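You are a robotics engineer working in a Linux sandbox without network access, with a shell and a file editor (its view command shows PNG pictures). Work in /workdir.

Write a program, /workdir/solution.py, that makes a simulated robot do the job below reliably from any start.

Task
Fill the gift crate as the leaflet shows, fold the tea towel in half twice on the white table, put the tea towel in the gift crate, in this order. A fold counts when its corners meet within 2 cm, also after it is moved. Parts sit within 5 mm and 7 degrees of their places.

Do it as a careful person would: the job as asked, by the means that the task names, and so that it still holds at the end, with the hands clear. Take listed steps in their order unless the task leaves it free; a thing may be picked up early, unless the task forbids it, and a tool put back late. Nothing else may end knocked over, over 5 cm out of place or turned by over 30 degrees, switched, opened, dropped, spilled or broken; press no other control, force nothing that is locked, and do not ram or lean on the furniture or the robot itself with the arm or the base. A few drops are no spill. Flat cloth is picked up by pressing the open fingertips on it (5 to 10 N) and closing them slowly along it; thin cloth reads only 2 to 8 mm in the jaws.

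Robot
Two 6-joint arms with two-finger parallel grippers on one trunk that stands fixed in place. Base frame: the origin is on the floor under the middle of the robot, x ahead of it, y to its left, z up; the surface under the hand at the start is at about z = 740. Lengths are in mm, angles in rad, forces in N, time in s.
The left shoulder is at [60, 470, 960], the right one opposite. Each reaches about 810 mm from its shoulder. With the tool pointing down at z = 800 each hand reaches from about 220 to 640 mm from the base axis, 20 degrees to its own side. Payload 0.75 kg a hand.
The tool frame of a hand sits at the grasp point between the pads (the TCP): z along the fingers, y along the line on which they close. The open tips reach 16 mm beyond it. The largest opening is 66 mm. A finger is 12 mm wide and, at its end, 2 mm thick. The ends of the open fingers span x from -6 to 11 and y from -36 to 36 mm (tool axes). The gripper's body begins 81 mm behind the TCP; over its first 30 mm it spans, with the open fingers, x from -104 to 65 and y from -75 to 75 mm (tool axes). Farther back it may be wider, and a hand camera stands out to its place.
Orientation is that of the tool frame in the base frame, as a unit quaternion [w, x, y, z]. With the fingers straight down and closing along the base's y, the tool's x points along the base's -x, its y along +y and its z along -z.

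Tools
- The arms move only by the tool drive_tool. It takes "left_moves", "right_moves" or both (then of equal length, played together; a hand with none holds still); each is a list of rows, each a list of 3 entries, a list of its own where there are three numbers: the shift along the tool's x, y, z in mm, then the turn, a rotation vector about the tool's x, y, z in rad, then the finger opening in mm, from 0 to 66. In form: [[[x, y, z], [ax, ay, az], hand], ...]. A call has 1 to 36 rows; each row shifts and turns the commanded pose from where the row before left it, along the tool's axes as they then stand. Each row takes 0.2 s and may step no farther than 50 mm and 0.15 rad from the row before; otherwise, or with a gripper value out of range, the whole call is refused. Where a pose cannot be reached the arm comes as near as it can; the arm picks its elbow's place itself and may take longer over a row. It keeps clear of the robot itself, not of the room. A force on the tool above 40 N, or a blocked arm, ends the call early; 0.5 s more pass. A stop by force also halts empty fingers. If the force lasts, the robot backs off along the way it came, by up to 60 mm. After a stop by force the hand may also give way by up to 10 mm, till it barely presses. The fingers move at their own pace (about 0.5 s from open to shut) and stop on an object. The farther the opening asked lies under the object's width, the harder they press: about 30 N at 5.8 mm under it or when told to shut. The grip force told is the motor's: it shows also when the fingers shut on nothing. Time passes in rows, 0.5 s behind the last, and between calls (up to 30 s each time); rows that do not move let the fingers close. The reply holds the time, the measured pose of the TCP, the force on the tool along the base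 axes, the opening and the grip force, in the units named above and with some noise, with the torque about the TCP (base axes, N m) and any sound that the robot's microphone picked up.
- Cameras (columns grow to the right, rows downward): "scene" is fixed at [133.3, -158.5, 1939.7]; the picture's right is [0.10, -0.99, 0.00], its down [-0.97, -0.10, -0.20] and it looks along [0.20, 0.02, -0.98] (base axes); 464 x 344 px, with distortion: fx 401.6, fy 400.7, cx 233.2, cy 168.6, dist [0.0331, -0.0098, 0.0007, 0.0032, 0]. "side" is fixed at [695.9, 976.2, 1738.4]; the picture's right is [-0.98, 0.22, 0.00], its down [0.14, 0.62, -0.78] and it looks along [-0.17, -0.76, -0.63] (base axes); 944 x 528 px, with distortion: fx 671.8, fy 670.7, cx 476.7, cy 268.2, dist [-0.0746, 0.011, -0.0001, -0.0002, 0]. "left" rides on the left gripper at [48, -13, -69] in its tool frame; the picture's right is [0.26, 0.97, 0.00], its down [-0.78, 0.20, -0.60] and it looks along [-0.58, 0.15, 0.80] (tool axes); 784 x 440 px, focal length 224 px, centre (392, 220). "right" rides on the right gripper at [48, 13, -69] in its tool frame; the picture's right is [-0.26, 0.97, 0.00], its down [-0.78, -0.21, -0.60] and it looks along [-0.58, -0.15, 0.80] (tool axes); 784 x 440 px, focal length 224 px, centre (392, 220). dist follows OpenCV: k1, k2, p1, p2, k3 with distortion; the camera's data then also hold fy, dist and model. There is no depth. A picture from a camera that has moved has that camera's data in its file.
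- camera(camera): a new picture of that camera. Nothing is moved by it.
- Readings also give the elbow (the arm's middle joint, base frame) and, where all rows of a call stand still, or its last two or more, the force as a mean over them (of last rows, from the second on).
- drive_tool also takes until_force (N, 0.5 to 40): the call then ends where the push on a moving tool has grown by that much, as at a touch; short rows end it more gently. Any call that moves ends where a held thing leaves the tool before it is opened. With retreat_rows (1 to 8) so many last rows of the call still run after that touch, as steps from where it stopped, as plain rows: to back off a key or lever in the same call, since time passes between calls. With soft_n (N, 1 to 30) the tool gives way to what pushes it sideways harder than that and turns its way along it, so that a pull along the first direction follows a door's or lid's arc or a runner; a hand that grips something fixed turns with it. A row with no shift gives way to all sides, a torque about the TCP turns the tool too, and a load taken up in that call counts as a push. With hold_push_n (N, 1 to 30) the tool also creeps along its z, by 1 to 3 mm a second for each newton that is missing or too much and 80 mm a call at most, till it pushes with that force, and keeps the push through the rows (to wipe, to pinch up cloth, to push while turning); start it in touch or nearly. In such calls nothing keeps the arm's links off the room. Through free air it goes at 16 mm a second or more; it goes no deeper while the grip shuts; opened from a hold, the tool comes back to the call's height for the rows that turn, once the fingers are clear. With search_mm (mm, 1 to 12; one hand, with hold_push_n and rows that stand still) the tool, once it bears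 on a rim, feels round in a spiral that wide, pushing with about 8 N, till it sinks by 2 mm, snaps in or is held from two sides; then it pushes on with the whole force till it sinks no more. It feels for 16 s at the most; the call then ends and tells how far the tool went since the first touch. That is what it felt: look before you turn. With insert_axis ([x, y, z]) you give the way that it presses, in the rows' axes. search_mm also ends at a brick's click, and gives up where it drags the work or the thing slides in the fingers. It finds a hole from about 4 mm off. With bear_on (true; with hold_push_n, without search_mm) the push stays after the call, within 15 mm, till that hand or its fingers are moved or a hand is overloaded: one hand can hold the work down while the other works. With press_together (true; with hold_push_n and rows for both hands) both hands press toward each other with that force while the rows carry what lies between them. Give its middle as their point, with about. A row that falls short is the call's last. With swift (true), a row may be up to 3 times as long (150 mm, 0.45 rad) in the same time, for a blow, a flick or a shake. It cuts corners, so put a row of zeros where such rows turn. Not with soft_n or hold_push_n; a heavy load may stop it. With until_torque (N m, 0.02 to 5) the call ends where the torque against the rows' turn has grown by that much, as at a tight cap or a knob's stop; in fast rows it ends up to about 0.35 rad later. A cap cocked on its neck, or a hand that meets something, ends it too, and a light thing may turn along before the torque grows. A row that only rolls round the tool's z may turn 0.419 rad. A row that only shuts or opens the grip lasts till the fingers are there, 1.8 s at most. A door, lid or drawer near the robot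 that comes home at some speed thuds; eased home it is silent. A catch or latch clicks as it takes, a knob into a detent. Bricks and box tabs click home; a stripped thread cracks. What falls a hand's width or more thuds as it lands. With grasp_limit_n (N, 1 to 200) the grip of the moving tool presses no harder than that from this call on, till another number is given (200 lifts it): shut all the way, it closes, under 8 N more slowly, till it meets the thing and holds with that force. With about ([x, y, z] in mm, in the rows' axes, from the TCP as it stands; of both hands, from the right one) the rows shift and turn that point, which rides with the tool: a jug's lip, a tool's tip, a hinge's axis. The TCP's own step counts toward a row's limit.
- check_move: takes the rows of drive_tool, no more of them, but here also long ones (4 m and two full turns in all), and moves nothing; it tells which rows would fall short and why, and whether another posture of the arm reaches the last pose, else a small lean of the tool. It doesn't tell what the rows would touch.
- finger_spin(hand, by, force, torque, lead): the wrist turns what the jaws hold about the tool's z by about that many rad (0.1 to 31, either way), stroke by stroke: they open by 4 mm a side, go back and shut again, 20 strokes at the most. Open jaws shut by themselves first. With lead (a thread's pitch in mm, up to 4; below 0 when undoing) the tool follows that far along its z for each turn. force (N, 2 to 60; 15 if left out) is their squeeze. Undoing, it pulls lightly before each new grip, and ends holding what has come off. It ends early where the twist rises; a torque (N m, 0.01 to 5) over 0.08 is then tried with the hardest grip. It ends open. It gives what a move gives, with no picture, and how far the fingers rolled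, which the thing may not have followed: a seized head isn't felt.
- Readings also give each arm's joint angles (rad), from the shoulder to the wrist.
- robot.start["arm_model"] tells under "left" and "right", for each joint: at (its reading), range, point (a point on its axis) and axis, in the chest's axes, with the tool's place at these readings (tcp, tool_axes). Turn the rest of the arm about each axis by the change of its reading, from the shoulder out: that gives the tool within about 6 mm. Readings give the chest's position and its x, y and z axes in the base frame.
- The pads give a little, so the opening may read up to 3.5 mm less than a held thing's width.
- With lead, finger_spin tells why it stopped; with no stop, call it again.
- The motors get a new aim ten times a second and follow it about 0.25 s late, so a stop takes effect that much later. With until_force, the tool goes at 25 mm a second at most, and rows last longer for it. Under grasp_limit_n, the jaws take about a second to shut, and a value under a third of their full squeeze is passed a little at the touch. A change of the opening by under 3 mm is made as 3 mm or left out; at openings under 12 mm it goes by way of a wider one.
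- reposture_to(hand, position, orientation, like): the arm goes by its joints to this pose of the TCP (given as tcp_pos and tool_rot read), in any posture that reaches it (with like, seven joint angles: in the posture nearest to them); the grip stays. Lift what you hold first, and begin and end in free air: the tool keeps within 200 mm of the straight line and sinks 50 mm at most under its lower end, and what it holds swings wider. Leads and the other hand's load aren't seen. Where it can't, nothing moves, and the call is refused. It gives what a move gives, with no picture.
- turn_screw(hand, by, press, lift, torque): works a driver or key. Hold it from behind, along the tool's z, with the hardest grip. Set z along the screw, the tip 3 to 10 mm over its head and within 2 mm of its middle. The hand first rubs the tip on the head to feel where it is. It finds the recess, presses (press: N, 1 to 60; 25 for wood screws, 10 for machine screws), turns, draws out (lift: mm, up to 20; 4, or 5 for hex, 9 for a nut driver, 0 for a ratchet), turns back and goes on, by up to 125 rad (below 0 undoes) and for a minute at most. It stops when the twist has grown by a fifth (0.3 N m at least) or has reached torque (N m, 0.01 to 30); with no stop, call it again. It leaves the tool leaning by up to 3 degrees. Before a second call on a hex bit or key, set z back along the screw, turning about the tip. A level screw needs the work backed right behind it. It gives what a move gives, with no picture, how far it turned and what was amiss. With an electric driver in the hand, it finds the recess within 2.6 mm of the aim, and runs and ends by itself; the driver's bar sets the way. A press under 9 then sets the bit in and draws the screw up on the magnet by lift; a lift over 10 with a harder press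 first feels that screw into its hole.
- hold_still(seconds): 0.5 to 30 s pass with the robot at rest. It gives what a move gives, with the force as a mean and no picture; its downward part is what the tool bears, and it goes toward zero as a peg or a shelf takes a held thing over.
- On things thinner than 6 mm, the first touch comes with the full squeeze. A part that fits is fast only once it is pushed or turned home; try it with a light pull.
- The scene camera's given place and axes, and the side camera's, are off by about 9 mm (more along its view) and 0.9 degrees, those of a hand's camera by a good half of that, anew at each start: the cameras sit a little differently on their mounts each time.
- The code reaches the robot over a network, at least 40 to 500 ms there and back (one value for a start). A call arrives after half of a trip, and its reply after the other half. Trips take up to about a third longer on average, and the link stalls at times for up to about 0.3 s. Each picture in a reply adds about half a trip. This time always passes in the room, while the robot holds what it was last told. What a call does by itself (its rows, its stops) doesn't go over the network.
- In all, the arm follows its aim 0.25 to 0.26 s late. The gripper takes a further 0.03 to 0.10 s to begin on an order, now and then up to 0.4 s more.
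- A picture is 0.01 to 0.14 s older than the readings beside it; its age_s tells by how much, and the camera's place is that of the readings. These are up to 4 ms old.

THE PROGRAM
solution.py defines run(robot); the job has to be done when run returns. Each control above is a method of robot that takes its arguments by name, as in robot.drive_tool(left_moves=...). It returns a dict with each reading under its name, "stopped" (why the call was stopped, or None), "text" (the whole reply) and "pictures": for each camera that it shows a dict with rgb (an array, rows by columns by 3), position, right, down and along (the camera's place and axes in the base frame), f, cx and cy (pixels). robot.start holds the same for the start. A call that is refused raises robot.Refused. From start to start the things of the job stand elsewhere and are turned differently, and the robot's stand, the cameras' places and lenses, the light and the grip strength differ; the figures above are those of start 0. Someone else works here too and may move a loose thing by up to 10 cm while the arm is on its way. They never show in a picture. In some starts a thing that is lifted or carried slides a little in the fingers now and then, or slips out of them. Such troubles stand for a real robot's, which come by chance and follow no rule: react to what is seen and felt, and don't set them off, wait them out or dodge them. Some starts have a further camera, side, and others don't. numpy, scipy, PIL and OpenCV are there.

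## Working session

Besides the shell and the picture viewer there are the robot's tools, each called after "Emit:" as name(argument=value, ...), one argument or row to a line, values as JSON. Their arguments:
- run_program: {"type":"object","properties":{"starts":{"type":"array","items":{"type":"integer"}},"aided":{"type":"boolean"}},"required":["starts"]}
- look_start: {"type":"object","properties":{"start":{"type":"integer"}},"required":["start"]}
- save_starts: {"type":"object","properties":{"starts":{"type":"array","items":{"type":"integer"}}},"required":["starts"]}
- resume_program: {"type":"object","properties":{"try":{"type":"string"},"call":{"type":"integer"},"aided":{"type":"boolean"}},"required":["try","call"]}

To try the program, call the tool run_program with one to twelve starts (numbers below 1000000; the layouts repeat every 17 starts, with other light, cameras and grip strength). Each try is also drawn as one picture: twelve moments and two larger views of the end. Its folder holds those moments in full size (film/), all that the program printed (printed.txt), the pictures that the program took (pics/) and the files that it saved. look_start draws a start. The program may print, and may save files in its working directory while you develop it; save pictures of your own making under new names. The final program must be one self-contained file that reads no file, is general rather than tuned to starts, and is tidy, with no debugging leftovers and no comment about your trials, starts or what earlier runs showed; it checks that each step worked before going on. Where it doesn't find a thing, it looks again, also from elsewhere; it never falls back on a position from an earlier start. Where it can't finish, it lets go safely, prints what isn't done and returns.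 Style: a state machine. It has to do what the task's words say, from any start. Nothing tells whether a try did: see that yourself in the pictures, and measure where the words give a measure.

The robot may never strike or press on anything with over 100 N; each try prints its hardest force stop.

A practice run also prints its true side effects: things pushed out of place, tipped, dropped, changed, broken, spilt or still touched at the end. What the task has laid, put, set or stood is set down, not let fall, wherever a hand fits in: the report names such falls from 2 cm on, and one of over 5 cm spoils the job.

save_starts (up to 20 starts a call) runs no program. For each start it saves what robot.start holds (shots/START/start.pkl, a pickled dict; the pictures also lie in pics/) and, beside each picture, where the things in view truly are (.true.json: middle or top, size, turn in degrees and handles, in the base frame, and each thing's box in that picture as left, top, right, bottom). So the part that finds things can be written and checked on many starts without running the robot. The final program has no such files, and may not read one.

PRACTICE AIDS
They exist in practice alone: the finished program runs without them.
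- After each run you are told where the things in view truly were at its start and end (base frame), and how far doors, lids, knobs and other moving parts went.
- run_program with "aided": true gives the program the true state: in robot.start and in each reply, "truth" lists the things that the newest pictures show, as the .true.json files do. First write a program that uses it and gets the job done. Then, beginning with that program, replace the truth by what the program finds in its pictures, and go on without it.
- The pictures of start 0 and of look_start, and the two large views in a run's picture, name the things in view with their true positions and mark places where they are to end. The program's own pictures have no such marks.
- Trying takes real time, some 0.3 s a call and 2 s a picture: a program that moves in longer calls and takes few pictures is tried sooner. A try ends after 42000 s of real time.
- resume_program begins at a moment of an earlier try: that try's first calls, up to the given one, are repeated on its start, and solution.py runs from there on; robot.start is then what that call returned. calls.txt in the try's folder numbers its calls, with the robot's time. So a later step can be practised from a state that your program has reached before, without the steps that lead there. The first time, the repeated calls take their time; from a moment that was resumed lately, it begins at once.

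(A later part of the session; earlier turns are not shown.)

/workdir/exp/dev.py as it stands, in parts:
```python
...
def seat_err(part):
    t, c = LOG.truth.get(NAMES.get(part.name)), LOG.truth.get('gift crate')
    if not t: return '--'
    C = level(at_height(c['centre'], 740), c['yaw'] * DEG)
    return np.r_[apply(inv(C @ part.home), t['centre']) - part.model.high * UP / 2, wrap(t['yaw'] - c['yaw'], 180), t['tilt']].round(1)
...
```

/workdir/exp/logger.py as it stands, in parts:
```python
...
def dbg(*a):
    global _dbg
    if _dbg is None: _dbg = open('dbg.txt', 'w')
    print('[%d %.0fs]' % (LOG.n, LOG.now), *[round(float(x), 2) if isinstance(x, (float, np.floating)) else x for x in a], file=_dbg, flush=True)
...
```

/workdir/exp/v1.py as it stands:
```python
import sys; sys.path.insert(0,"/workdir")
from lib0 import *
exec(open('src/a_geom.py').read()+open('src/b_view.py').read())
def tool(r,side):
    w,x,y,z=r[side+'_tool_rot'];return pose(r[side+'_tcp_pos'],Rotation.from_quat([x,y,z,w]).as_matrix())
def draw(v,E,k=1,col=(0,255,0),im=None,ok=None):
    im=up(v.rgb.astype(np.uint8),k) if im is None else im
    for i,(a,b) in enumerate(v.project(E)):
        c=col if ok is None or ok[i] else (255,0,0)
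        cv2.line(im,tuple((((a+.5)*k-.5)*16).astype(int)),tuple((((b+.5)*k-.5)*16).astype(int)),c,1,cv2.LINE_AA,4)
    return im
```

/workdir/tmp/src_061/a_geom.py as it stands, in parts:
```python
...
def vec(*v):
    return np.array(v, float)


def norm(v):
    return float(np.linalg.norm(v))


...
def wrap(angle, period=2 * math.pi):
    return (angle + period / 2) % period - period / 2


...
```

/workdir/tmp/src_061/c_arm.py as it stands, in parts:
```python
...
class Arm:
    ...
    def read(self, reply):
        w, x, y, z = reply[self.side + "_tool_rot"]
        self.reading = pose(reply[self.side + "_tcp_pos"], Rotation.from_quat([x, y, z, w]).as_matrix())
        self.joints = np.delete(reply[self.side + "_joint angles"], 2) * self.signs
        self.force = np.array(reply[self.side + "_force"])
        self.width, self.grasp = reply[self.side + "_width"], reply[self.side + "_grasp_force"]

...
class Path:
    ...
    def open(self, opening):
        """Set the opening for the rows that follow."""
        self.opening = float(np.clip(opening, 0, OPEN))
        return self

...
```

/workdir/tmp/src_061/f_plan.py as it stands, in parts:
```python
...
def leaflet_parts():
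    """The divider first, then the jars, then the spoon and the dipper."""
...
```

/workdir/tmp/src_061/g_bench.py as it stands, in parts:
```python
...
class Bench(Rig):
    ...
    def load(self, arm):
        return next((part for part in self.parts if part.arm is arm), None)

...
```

View /workdir/tmp/a.png

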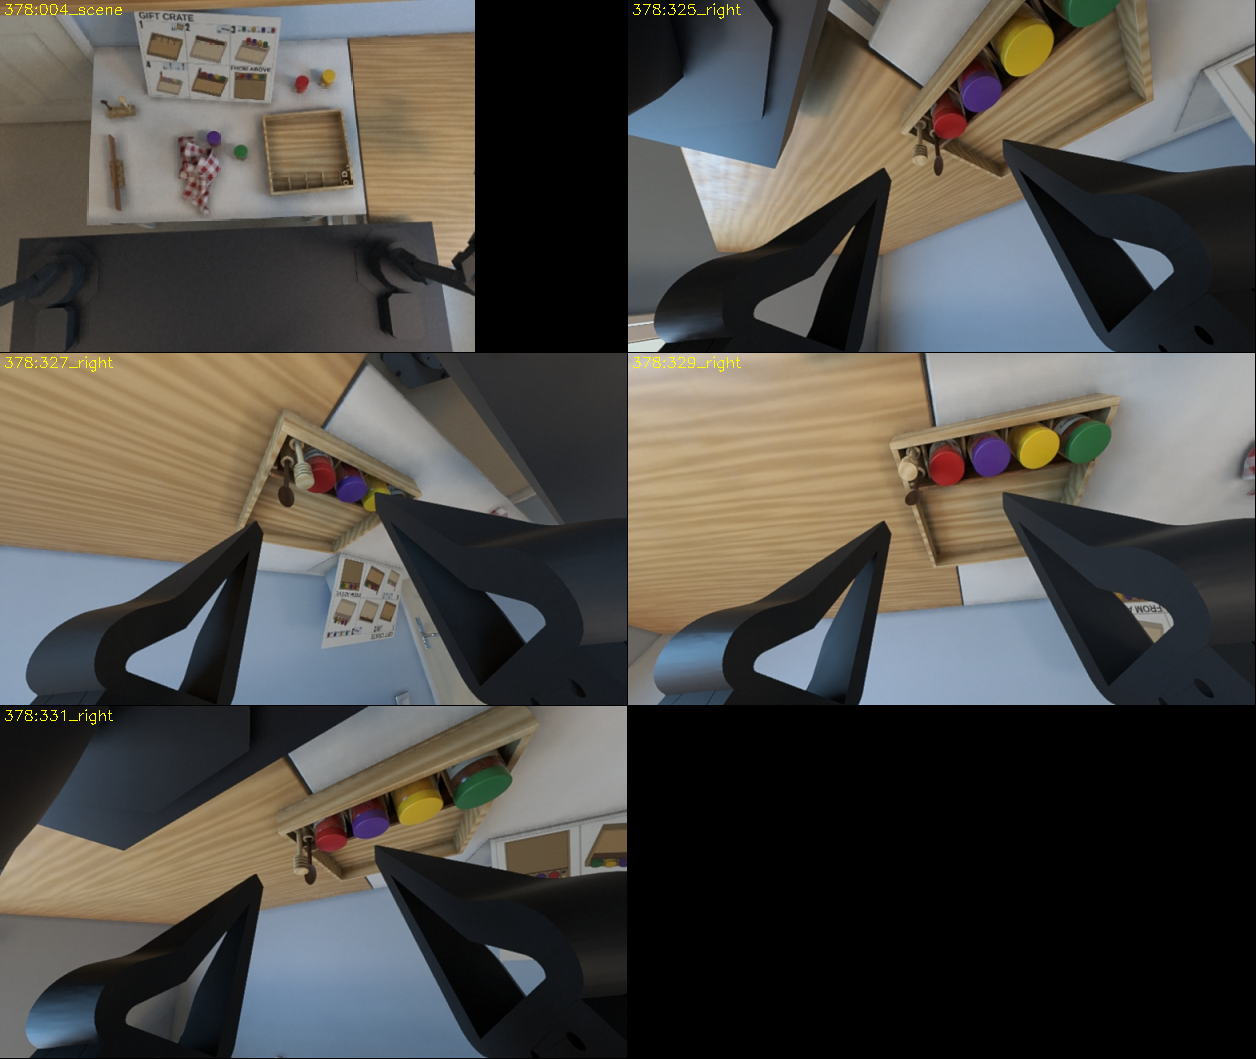

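```bash
cd /workdir && cat > tmp/se2.py <<'E'
"true seat errors at the first slide, after each slide, and at the end"
import sys,glob,re,pickle,numpy as np,math
exec(open('exp/v2.py').read()); exec(open('exp/dev.py').read())
parts=leaflet_parts()
class L: truth={}
LOG=L
for d in sorted(sum([glob.glob('runs/%s*'%a) for a in sys.argv[1:]],[])):
    txt=open(d+'/dbg.txt').read()
    marks={}
    for m in re.finditer(r'\[(\d+) \d+s\] (slide \[(.*?)\]|CYCLE \d|turned spoon|END|== RETURN_CRATE|== MAKE_ROOM)',txt):
        if m[3] or not m[2].startswith('=='): marks.setdefault(int(m[1]),'slide%4d'%norm(vec(*map(float,m[3].split()))) if m[3] else m[2][:9].ljust(9))
    f=open(d+'/log.pkl','rb');L.truth={};last=None;print(d[5:])
    while True:
        try: n,name,kw,r,t=pickle.load(f)
        except Exception: break
        for t in r.get('truth') or []: L.truth[t['name']+('_top' if 'top' in t else '')]=t
        if n in marks:
            E=[seat_err(p) for p in parts]
            s=' '.join(('%s:%.1f'%(p.name[0],norm(e[:3]-(0,0,-.5)))+('/y%d'%wrap(e[3],180) if p.name=='spoon' else '')+('/t%d'%e[4] if e[4]>3 else '')) for p,e in zip(parts,E))
            if s!=last: print('   %4d %s %s'%(n,marks[n],s))
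            last=s
E
python tmp/se2.py 061 060 2>&1 | cut -c1-130 | grep -v "^061_start388" | head -110
```

```text
060_start187
060_start189
060_start191
    295 slide 107 d:0.6 r:2.2 p:2.4 y:1.1 g:2.1 s:0.9/y-1 d:10.3/t7
    305 slide   4 d:1.5 r:0.9 p:1.1 y:1.2 g:6.5 s:3.5/y-3/t4 d:9.5/t7
    530 slide   5 d:0.8 r:4.4 p:1.6 y:0.8 g:5.4 s:2.6/y-9/t4 d:66.4/t180
060_start193
060_start194
    284 slide 210 d:0.6 r:0.1 p:2.4 y:2.6 g:1.0 s:1.5/y0 d:2.4/t4
    296 slide   9 d:0.6 r:0.9 p:2.4 y:2.7 g:4.2 s:2.9/y3/t4 d:2.8/t4
    511 slide 201 d:0.6 r:0.9 p:2.4 y:2.1 g:4.2 s:2.9/y3/t4 d:2.8/t4
    522 slide  19 d:0.6 r:0.1 p:2.7 y:1.9 g:3.0 s:2.5/y3/t4 d:2.5/t4
    531 slide   4 d:0.9 r:1.1 p:2.5 y:2.4 g:3.0 s:2.8/y1/t4 d:2.9/t4
060_start196
060_start197
060_start199
    295 slide 117 d:0.9 r:2.1 p:1.8 y:2.5 g:1.2 s:1.0/y0 d:1.7
    305 slide   0 d:1.4 r:1.1 p:1.6 y:4.1 g:3.5 s:1.7/y0 d:2.8/t4
060_start200
060_start201
060_start202
    325 slide 214 d:1.6 r:1.3 p:2.2 y:1.5 g:4.1 s:1.0/y1 d:1.5
    336 slide   1 d:1.3 r:3.8 p:2.3 y:0.5 g:3.8 s:1.0/y-2 d:2.2/t4
    630 slide 212 d:1.3 r:3.8 p:1.4 y:0.5 g:3.8 s:1.0/y-2 d:2.2/t4
    642 slide   7 d:0.5 r:4.3 p:1.1 y:0.5 g:2.7 s:2.1/y-1 d:2.4
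060_start220
    296 slide 109 d:1.9 r:1.0 p:2.3 y:1.6 g:2.1 s:3.0/y-1 d:1.1
    306 slide   2 d:1.5 r:1.0 p:1.4 y:1.6 g:2.9 s:3.4/y2/t4 d:4.2/t4
    596 slide   8 d:2.0 r:0.9 p:2.0 y:1.6 g:4.6 s:1.3/y5 d:1.6
061_start377
    327 CYCLE 1   d:0.5 r:0.6 p:1.0 y:1.8 g:3.1 s:1.7/y0 d:2.0/t4
061_start378
    303 slide 112 d:0.6 r:1.6 p:1.9 y:2.0 g:1.1 s:0.9/y-1 d:2.6
    313 slide   1 d:0.5 r:2.5 p:0.6 y:1.8 g:2.7 s:3.7/y1 d:1.7/t4
    443 CYCLE 1   d:0.5 r:2.5 p:0.6 y:1.8 g:2.5 s:3.7/y0 d:1.7/t4
    999 slide   4 d:0.6 r:2.3 p:1.1 y:1.6 g:1.1 s:1.2/y2 d:3.2/t4
   1005 turned sp d:0.6 r:2.3 p:1.1 y:1.6 g:1.1 s:0.7/y-1 d:3.2/t4
   1078 END       d:0.6 r:1.2 p:1.1 y:1.6 g:1.1 s:0.7/y-1 d:0.7
061_start379
    291 slide 192 d:1.0 r:1.4 p:3.2 y:2.3 g:5.2 s:1.0/y-1 d:3.0/t4
    302 slide   6 d:1.9 r:3.1 p:1.7 y:3.5 g:6.6 s:1.5/y3 d:1.9/t4
    308 turned sp d:1.9 r:3.1 p:1.7 y:3.5 g:6.6 s:1.5/y0 d:1.9/t4
    380 CYCLE 1   d:1.8 r:3.1 p:1.7 y:3.5 g:1.6 s:1.5/y0 d:1.9/t4
    975 slide 173 d:1.8 r:3.1 p:1.3 y:3.5 g:1.6 s:1.5/y0 d:1.9/t4
    986 slide   3 d:1.1 r:2.3 p:2.2 y:3.8 g:1.6 s:0.8/y-1 d:1.8/t4
    992 turned sp d:1.1 r:2.3 p:2.2 y:3.8 g:1.6 s:1.1/y0 d:1.8/t4
061_start380
    302 CYCLE 1   d:1.1 r:2.4 p:1.3 y:1.9 g:0.6 s:2.0/y0 d:1.5
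    620 CYCLE 2   d:1.1 r:2.4 p:1.3 y:1.9 g:0.6 s:2.0/y0 d:1.1
061_start382
    302 slide  71 d:1.3 r:2.0 p:1.5 y:2.1 g:1.6 s:0.9/y-1 d:2.2/t4
    312 slide   7 d:0.9 r:2.4 p:1.0 y:2.1 g:0.6 s:0.9/y0 d:2.5/t4
    318 turned sp d:0.9 r:2.4 p:1.0 y:2.1 g:0.6 s:0.9/y-1 d:2.5/t4
   1078 slide  47 d:1.3 r:3.2 p:1.7 y:1.1 g:0.4 s:1.3/y-1 d:3.2/t4
   1087 slide   5 d:1.1 r:3.0 p:1.2 y:1.3 g:2.8 s:2.6/y0 d:2.5/t4
   1093 turned sp d:1.1 r:3.0 p:1.2 y:1.3 g:2.8 s:2.2/y0 d:2.5/t4
061_start383
    495 CYCLE 1   d:1.6 r:1.9 p:2.4 y:462.8 g:0.5 s:1.8/y0 d:1.9
061_start385
    341 slide 179 d:1.3 r:0.5 p:1.8 y:1.8 g:1.7 s:1.8/y0/t4 d:2.3/t4
    352 slide   5 d:0.6 r:8.2/t39 p:9.4/t30 y:3.4/t6 g:4.8 s:2.6/y62/t4 d:3.5/t4
    358 turned sp d:0.6 r:8.9/t39 p:9.9/t30 y:3.4/t6 g:4.8 s:1.2/y0 d:1.3
   1181 CYCLE 1   d:0.6 r:9.3/t39 p:7.8/t17 y:0.8 g:4.8 s:1.4/y0 d:1.0
   1385 CYCLE 2   d:0.6 r:9.3/t39 p:7.8/t16 y:0.8 g:4.8 s:1.4/y0 d:1.0
   1703 slide 155 d:0.6 r:9.3/t39 p:7.2/t14 y:0.8 g:4.8 s:1.4/y0 d:1.0
   1714 slide   5 d:1.2 r:8.9/t39 p:7.7/t10 y:0.7 g:3.3 s:1.7/y1 d:1.1
   1720 turned sp d:1.2 r:8.9/t39 p:7.7/t10 y:0.7 g:3.3 s:1.3/y0 d:1.1
   1773 END       d:0.6 r:9.2/t38 p:7.4/t4 y:1.1 g:4.6 s:1.0/y0 d:2.4
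061_start386
    530 slide 118 d:55.9/t90 r:2.1 p:1.0 y:1.8 g:0.6 s:1.4/y-1 d:3.0/t4
    540 slide   0 d:52.7/t89 r:1.9 p:0.7 y:1.4 g:4.5 s:1.3/y0 d:1.9/t4
    546 turned sp d:52.7/t89 r:1.9 p:0.7 y:1.4 g:4.5 s:2.9/y1 d:1.9/t4
    744 CYCLE 1   d:52.7/t89 r:1.1 p:0.7 y:1.4 g:1.0 s:0.9/y1 d:1.9/t4
    952 CYCLE 2   d:52.7/t90 r:1.1 p:0.7 y:1.4 g:1.0 s:0.9/y1 d:1.9/t4
   1291 slide 101 d:52.3/t89 r:1.1 p:0.7 y:1.4 g:1.0 s:0.9/y1 d:1.9/t4
   1301 slide   4 d:51.3/t89 r:2.3 p:1.0 y:1.5 g:0.9 s:0.7/y1 d:3.5/t4
061_start387
    429 CYCLE 1   d:1.1 r:1.5 p:0.4 y:0.9 g:0.9 s:1.0/y-1 d:2.6/t4
   1359 CYCLE 1   d:674.6/t90 r:130.6 p:289.6 y:114.3 g:358.1 s:1.0/y1 d:982.4/t35
   1418 CYCLE 2   d:674.6/t90 r:130.6 p:289.6 y:114.3 g:358.1 s:1.0/y1 d:1406.9/t85
061_start389
    939 slide 213 d:0.5 r:2.8 p:1.9 y:1.4 g:2.8 s:14.7/y-26/t53 d:2.8
    951 slide   5 d:1.2 r:5.0 p:1.2 y:1.3 g:0.9 s:15.8/y-46/t57 d:3.5/t4
   1024 CYCLE 1   d:1.3 r:2.0 p:1.8 y:1.3 g:0.9 s:28.9/y-44/t61 d:2.8/t4
   1265 CYCLE 2   d:1.3 r:2.0 p:1.8 y:1.3 g:0.9 s:28.5/y-44/t61 d:2.8/t4
   1573 slide 190 d:1.3 r:1.7 p:1.8 y:1.3 g:0.9 s:29.0/y-45/t61 d:2.3/t4
   1584 slide   5 d:0.5 r:2.0 p:1.2 y:1.4 g:0.9 s:28.5/y-42/t61 d:1.4/t4
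   1590 turned sp d:0.5 r:2.0 p:1.2 y:1.4 g:0.9 s:28.5/y-42/t61 d:2.0
061_start390
    312 slide 113 d:0.9 r:1.5 p:2.9 y:1.8 g:0.6 s:0.9/y0 d:2.0
    322 slide   1 d:1.2 r:4.3 p:3.0 y:2.0 g:0.7 s:1.4/y2 d:1.3
    328 turned sp d:1.2 r:4.3 p:3.0 y:2.0 g:0.7 s:2.1/y0 d:1.3
    399 CYCLE 1   d:1.1 r:2.9 p:2.4 y:1.1 g:1.5 s:1.5/y-1 d:3.4/t4
    739 CYCLE 2   d:1.1 r:2.9 p:2.4 y:1.7 g:1.5 s:1.5/y-1 d:3.4/t4
   1197 slide  98 d:1.1 r:2.9 p:2.4 y:1.7 g:1.9 s:1.5/y-1 d:3.9/t4
   1207 slide   1 d:1.1 r:3.0 p:2.9 y:0.9 g:6.5 s:1.0/y0 d:3.3/t4
   1213 turned sp d:1.1 r:3.0 p:2.9 y:0.9 g:6.5 s:1.7/y0 d:3.3/t4
   1275 END       d:1.1 r:3.0 p:2.9 y:0.9 g:0.9 s:1.7/y0 d:3.3/t4
```

```bash
cd /workdir; ls; wc -l src/*.py exp/*.py; ls runs | tail -15
```

```text
__pycache__
build.sh
d.sh
dd.sh
e.sh
ed.py
exp
lib0.py
pics
runs
shots
show.py
solution.py
src
start0
tmp
   178 src/a_geom.py
   240 src/b_view.py
   217 src/c_arm.py
   213 src/d_rig.py
   247 src/e_models.py
   221 src/f_plan.py
   280 src/g_bench.py
   567 src/h_fill.py
   971 src/i_towel.py
   114 src/j_job.py
    22 exp/aid.py
    31 exp/cm.py
    84 exp/core0.py
    35 exp/crate0.py
   136 exp/dev.py
    46 exp/e1.py
    23 exp/e2.py
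    16 exp/e3.py
     7 exp/e4.py
    13 exp/e5.py
    22 exp/e6.py
    19 exp/full.py
    42 exp/logger.py
     1 exp/nt.py
    41 exp/p1.py
    40 exp/p2.py
    52 exp/p3.py
    51 exp/q1.py
    26 exp/q2.py
     6 exp/q3.py
    37 exp/q4.py
    25 exp/q5.py
    43 exp/q6.py
    77 exp/q7.py
    30 exp/r1.py
    10 exp/res.py
    13 exp/res1.py
    26 exp/s1.py
    22 exp/t1.py
    16 exp/t2.py
    11 exp/v1.py
    24 exp/v2.py
    96 exp/w1.py
   126 exp/x1.py
   131 exp/x2.py
   139 exp/x3.py
  4787 total
060_start201
060_start202
060_start220
061_start377
061_start378
061_start379
061_start380
061_start382
061_start383
061_start385
061_start386
061_start387
061_start388
061_start389
061_start390
```

```bash
cd /workdir; cat src/j_job.py; cat exp/full.py; cat dd.sh
```

```text
# --------------------------------------------------------------------------
# The state machine
# --------------------------------------------------------------------------

class Job:
    def __init__(self, robot):
        self.bench = Bench(robot)
        self.packer, self.folder = Packer(self.bench), Folder(self.bench)
        self.state = State.SURVEY
        self.mishaps = collections.Counter()
        self.failures = (Trouble, robot.Refused, ValueError, IndexError)  # the last two where a picture shows too little
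        self.crate_place = None  # where the crate belongs while it stands aside

    def steps(self):
        """For each state, its step and the state that follows a mishap in it."""
        packer, folder = self.packer, self.folder
        return {
            State.SURVEY: (packer.survey, State.SURVEY),
            State.NEXT_PART: (packer.next_part, State.RESCUE_PART),
            State.FIND_PART: (packer.find_part, State.RESCUE_PART),
            State.PICK: (packer.pick, State.RESCUE_PART),
            State.CARRY: (packer.carry, State.RESCUE_PART),
            State.HAND_OVER: (packer.hand_over, State.RESCUE_PART),
            State.SET_ASIDE: (packer.set_aside, State.RESCUE_PART),
            State.PLACE: (packer.place, State.RESCUE_PART),
            State.CHECK_PART: (packer.check_part, State.RESCUE_PART),
            State.INSPECT_PART: (packer.inspect_part, State.RESCUE_PART),
            State.TURN_SPOON: (packer.turn_spoon, State.RESCUE_PART),
            State.RESCUE_PART: (packer.rescue_part, State.RESCUE_PART),
            State.FILLED: (self.filled, State.FILLED),
            State.MAKE_ROOM: (self.make_room, State.MAKE_ROOM),
            State.LIFT_TOWEL: (folder.lift_towel, State.RESCUE_TOWEL),
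            State.TAKE_DIAGONAL: (folder.take_diagonal, State.RESCUE_TOWEL),
            State.TAKE_EDGE: (folder.take_edge, State.RESCUE_TOWEL),
            State.SPREAD: (folder.spread, State.RESCUE_TOWEL),
            State.TAKE_END: (folder.take_end, State.RESCUE_TOWEL),
            State.FIRST_FOLD: (folder.first_fold, State.RESCUE_TOWEL),
            State.CHECK_FIRST: (folder.check_first, State.RESCUE_TOWEL),
            State.TURN_TOWEL: (folder.turn_towel, State.RESCUE_TOWEL),
            State.PEEL_CORNERS: (folder.peel_corners, State.RESCUE_TOWEL),
            State.CLAMP_CORNERS: (folder.clamp_corners, State.RESCUE_TOWEL),
            State.SECOND_FOLD: (folder.second_fold, State.RESCUE_TOWEL),
            State.CHECK_SECOND: (folder.check_second, State.RESCUE_TOWEL),
            State.TAKE_FOLDED: (folder.take_folded, State.RESCUE_TOWEL),
            State.STOW: (folder.stow, State.RESCUE_TOWEL),
            State.CHECK_STOWED: (folder.check_stowed, State.RESCUE_TOWEL),
            State.RESCUE_TOWEL: (folder.rescue_towel, State.RESCUE_TOWEL),
            State.RETURN_CRATE: (self.return_crate, State.RETURN_CRATE),
        }

    def filled(self):
        """All parts have been seen in their places: go on with what is left."""
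        if not self.folder.stowed:
            return State.MAKE_ROOM
        if self.crate_place is not None:
            return State.RETURN_CRATE
        self.bench.park()
        dbg('END', [seat_err(p) for p in self.bench.parts], stack())  # DEV
        return State.DONE

    def make_room(self):
        """Slide the crate aside if the towel needs its place."""
        bench = self.bench
        bench.follow_crate()
        shift, place = self.folder.choose_site(), bench.crate[:3, 3]
        if not shift:
            return State.LIFT_TOWEL
        if self.crate_place is None:
            self.crate_place = place
        self.packer.slide_crate(place - shift * EY)
        return State.TURN_SPOON

    def return_crate(self):
        self.bench.follow_crate()
        away = self.bench.crate[:3, 3] - self.crate_place
        astray = norm(away) > 40
        if astray:
            self.packer.slide_crate(self.crate_place + 18 * unit(away))
        self.crate_place = None
        return State.TURN_SPOON if astray else State.NEXT_PART

    def give_up(self, reason):
        """Set down what the hands hold, and tell what is left to do."""
        bench = self.bench
        remedies = [functools.partial(self.packer.put_away, part) for part in bench.parts if part.arm is not None]
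        remedies += [self.folder.rescue_towel] * bool(self.folder.yaws) + [self.return_crate] * (self.crate_place is not None)
        for remedy in remedies + [bench.park]:
            with contextlib.suppress(*self.failures):
                remedy()
        undone = [f"the {part.name} is not in its place" for part in bench.parts if not part.packed]
        undone += ["the towel is not folded and in the crate"] * (not self.folder.stowed)
        undone += ["the crate is not back in its place"] * (self.crate_place is not None)
        print(f"Stopped, because {reason}. Not done: {'; '.join(undone) or 'the last check'}.")

    def run(self):
        while self.state is not State.DONE:
            step, fallback = self.steps()[self.state]
            checkpoint(self)  # DEV
            try:
                self.state = step()
            except self.failures as trouble:
                troubled(self, trouble, fallback)  # DEV
                self.mishaps[fallback, self.packer.part] += 1
                if self.mishaps[fallback, self.packer.part] > 7:
                    self.give_up(f"in step {self.state.name} {trouble}")
                    return
                self.state = fallback
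        print("The crate is filled, and the folded towel lies in it.")


def run(robot):
    Job(robot).run()

import os
K = int((os.getcwd().split('start') + ['0'])[1] or 0)
def tune(n):
    TUNE['peel'] = 20 * ((K + n) % 3); dbg('TUNE', TUNE)
_give_up = Job.give_up
def run(robot):
    def go():
        job = Job(robot)
        def give_up(reason):
            dbg('GIVE UP', reason)
            p = job.packer.part
            if p is None or job.state is State.SURVEY: return _give_up(job, reason)
            with contextlib.suppress(Trouble):
                if p.arm: job.packer.put_away(p)
            p.arm, p.packed, p.checked, job.state = None, True, True, State.NEXT_PART; job.run()
        job.give_up = give_up
        job.run()
    guarded(go)
#!/bin/bash
# dd.sh RUN [pattern]: debug lines without corner arrays
for r in runs/$1*; do sed -E 's/\[ *-?[0-9]+\. +-?[0-9]+\. +-?[0-9]+\. *\] ?//g; s/np\.[a-z0-9]+//g; s/, /,/g; s/ +/ /g' $r/dbg.txt | grep -v " off \| route " | grep -E "${2:-.}" | sed "s/^/${r##*start} /" | cut -c1-${W:-230}; done
```

```bash
cd /workdir; cat build.sh; grep -n "TUNE" src/*.py exp/dev.py; grep -n "# DEV" src/i_towel.py | grep -v "dbg(" ; grep -n "# DEV" src/[a-h]*.py | grep -v "dbg("; head -30 src/a_geom.py; grep -rn -i "deadline\|until .*UTC" runs/06*/*.txt 2>/dev/null | head
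```

```text
#!/bin/bash
# build.sh -> final solution (drops lines marked "# DEV"); build.sh exp/a.py ... -> dev build with logger
cd /workdir
if [ $# -eq 0 ]; then cat src/*.py | grep -v '# DEV$' > solution.py; else cat src/*.py exp/dev.py "$@" exp/logger.py > solution.py; fi
python3 -c "import solution"
src/i_towel.py:28:TUNE = dict(peel=0, set=17)  # DEV
src/i_towel.py:754:        pinch = pinch._replace(point=pinch.point - TUNE['peel'] * out)  # DEV
src/i_towel.py:760:            self.play(Path(right).line(tips_at(pinch.point + 30 * ahead + (55 + 0.37 * TUNE['peel']) * UP, downward(self.yaws[right], 0.5)), 12))
src/i_towel.py:841:        frame = self.turn_over(-1, bite, (0, TUNE['set'], math.pi), step=7)
28:TUNE = dict(peel=0, set=17)  # DEV
282:        [self.bench.look(arm) for arm in goals]  # DEV
710:        even |= lenient(self)  # DEV
754:        pinch = pinch._replace(point=pinch.point - TUNE['peel'] * out)  # DEV
757:        note(self, frame, 'FLAT', cams=[None])  # DEV
766:            note(self, frame, 'LIFTED', covered, cams=[None])  # DEV
809:        note(self, frame, 'DROPPED', cams=[left])  # DEV
814:        note(self, frame, 'CLAMPED', cams=[left])  # DEV
820:        note(self, frame, 'SPINE', self.span, cams=[None])  # DEV
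843:        note(self, frame, 'set', cams=[None])  # DEV
850:        note(self, frame, 'RAISED', cams=[self.left])  # DEV
856:        note(self, frame, 'HOVER', cams=[None])  # DEV
862:        note(self, frame, 'SET', self.corners[0].tip - frame[:3, 3], cams=[None])  # DEV
869:        note(self, frame, 'LEFT OFF', cams=[self.left])  # DEV
871:        second_pat(self, frame)  # DEV
881:        if lenient(self, doubt > 0.22 or norm(top.tip - outline.tip) > 15): return  # DEV
954:        again(self)  # DEV
import collections
import contextlib
import copy
import enum
import functools
import itertools
import math
import re

import cv2
import numpy as np
from scipy import ndimage
from scipy.interpolate import CubicHermiteSpline
from scipy.optimize import least_squares
from scipy.spatial import ConvexHull
from scipy.spatial.transform import Rotation

cv2.setNumThreads(1)

# --------------------------------------------------------------------------
# Geometry. Poses are 4x4 matrices, lengths mm, angles rad.
# --------------------------------------------------------------------------

DEG = math.pi / 180
EX, EY, UP = np.eye(3)
TOOL_DOWN = np.diag([-1.0, 1.0, -1.0])


def vec(*v):
    return np.array(v, float)
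```

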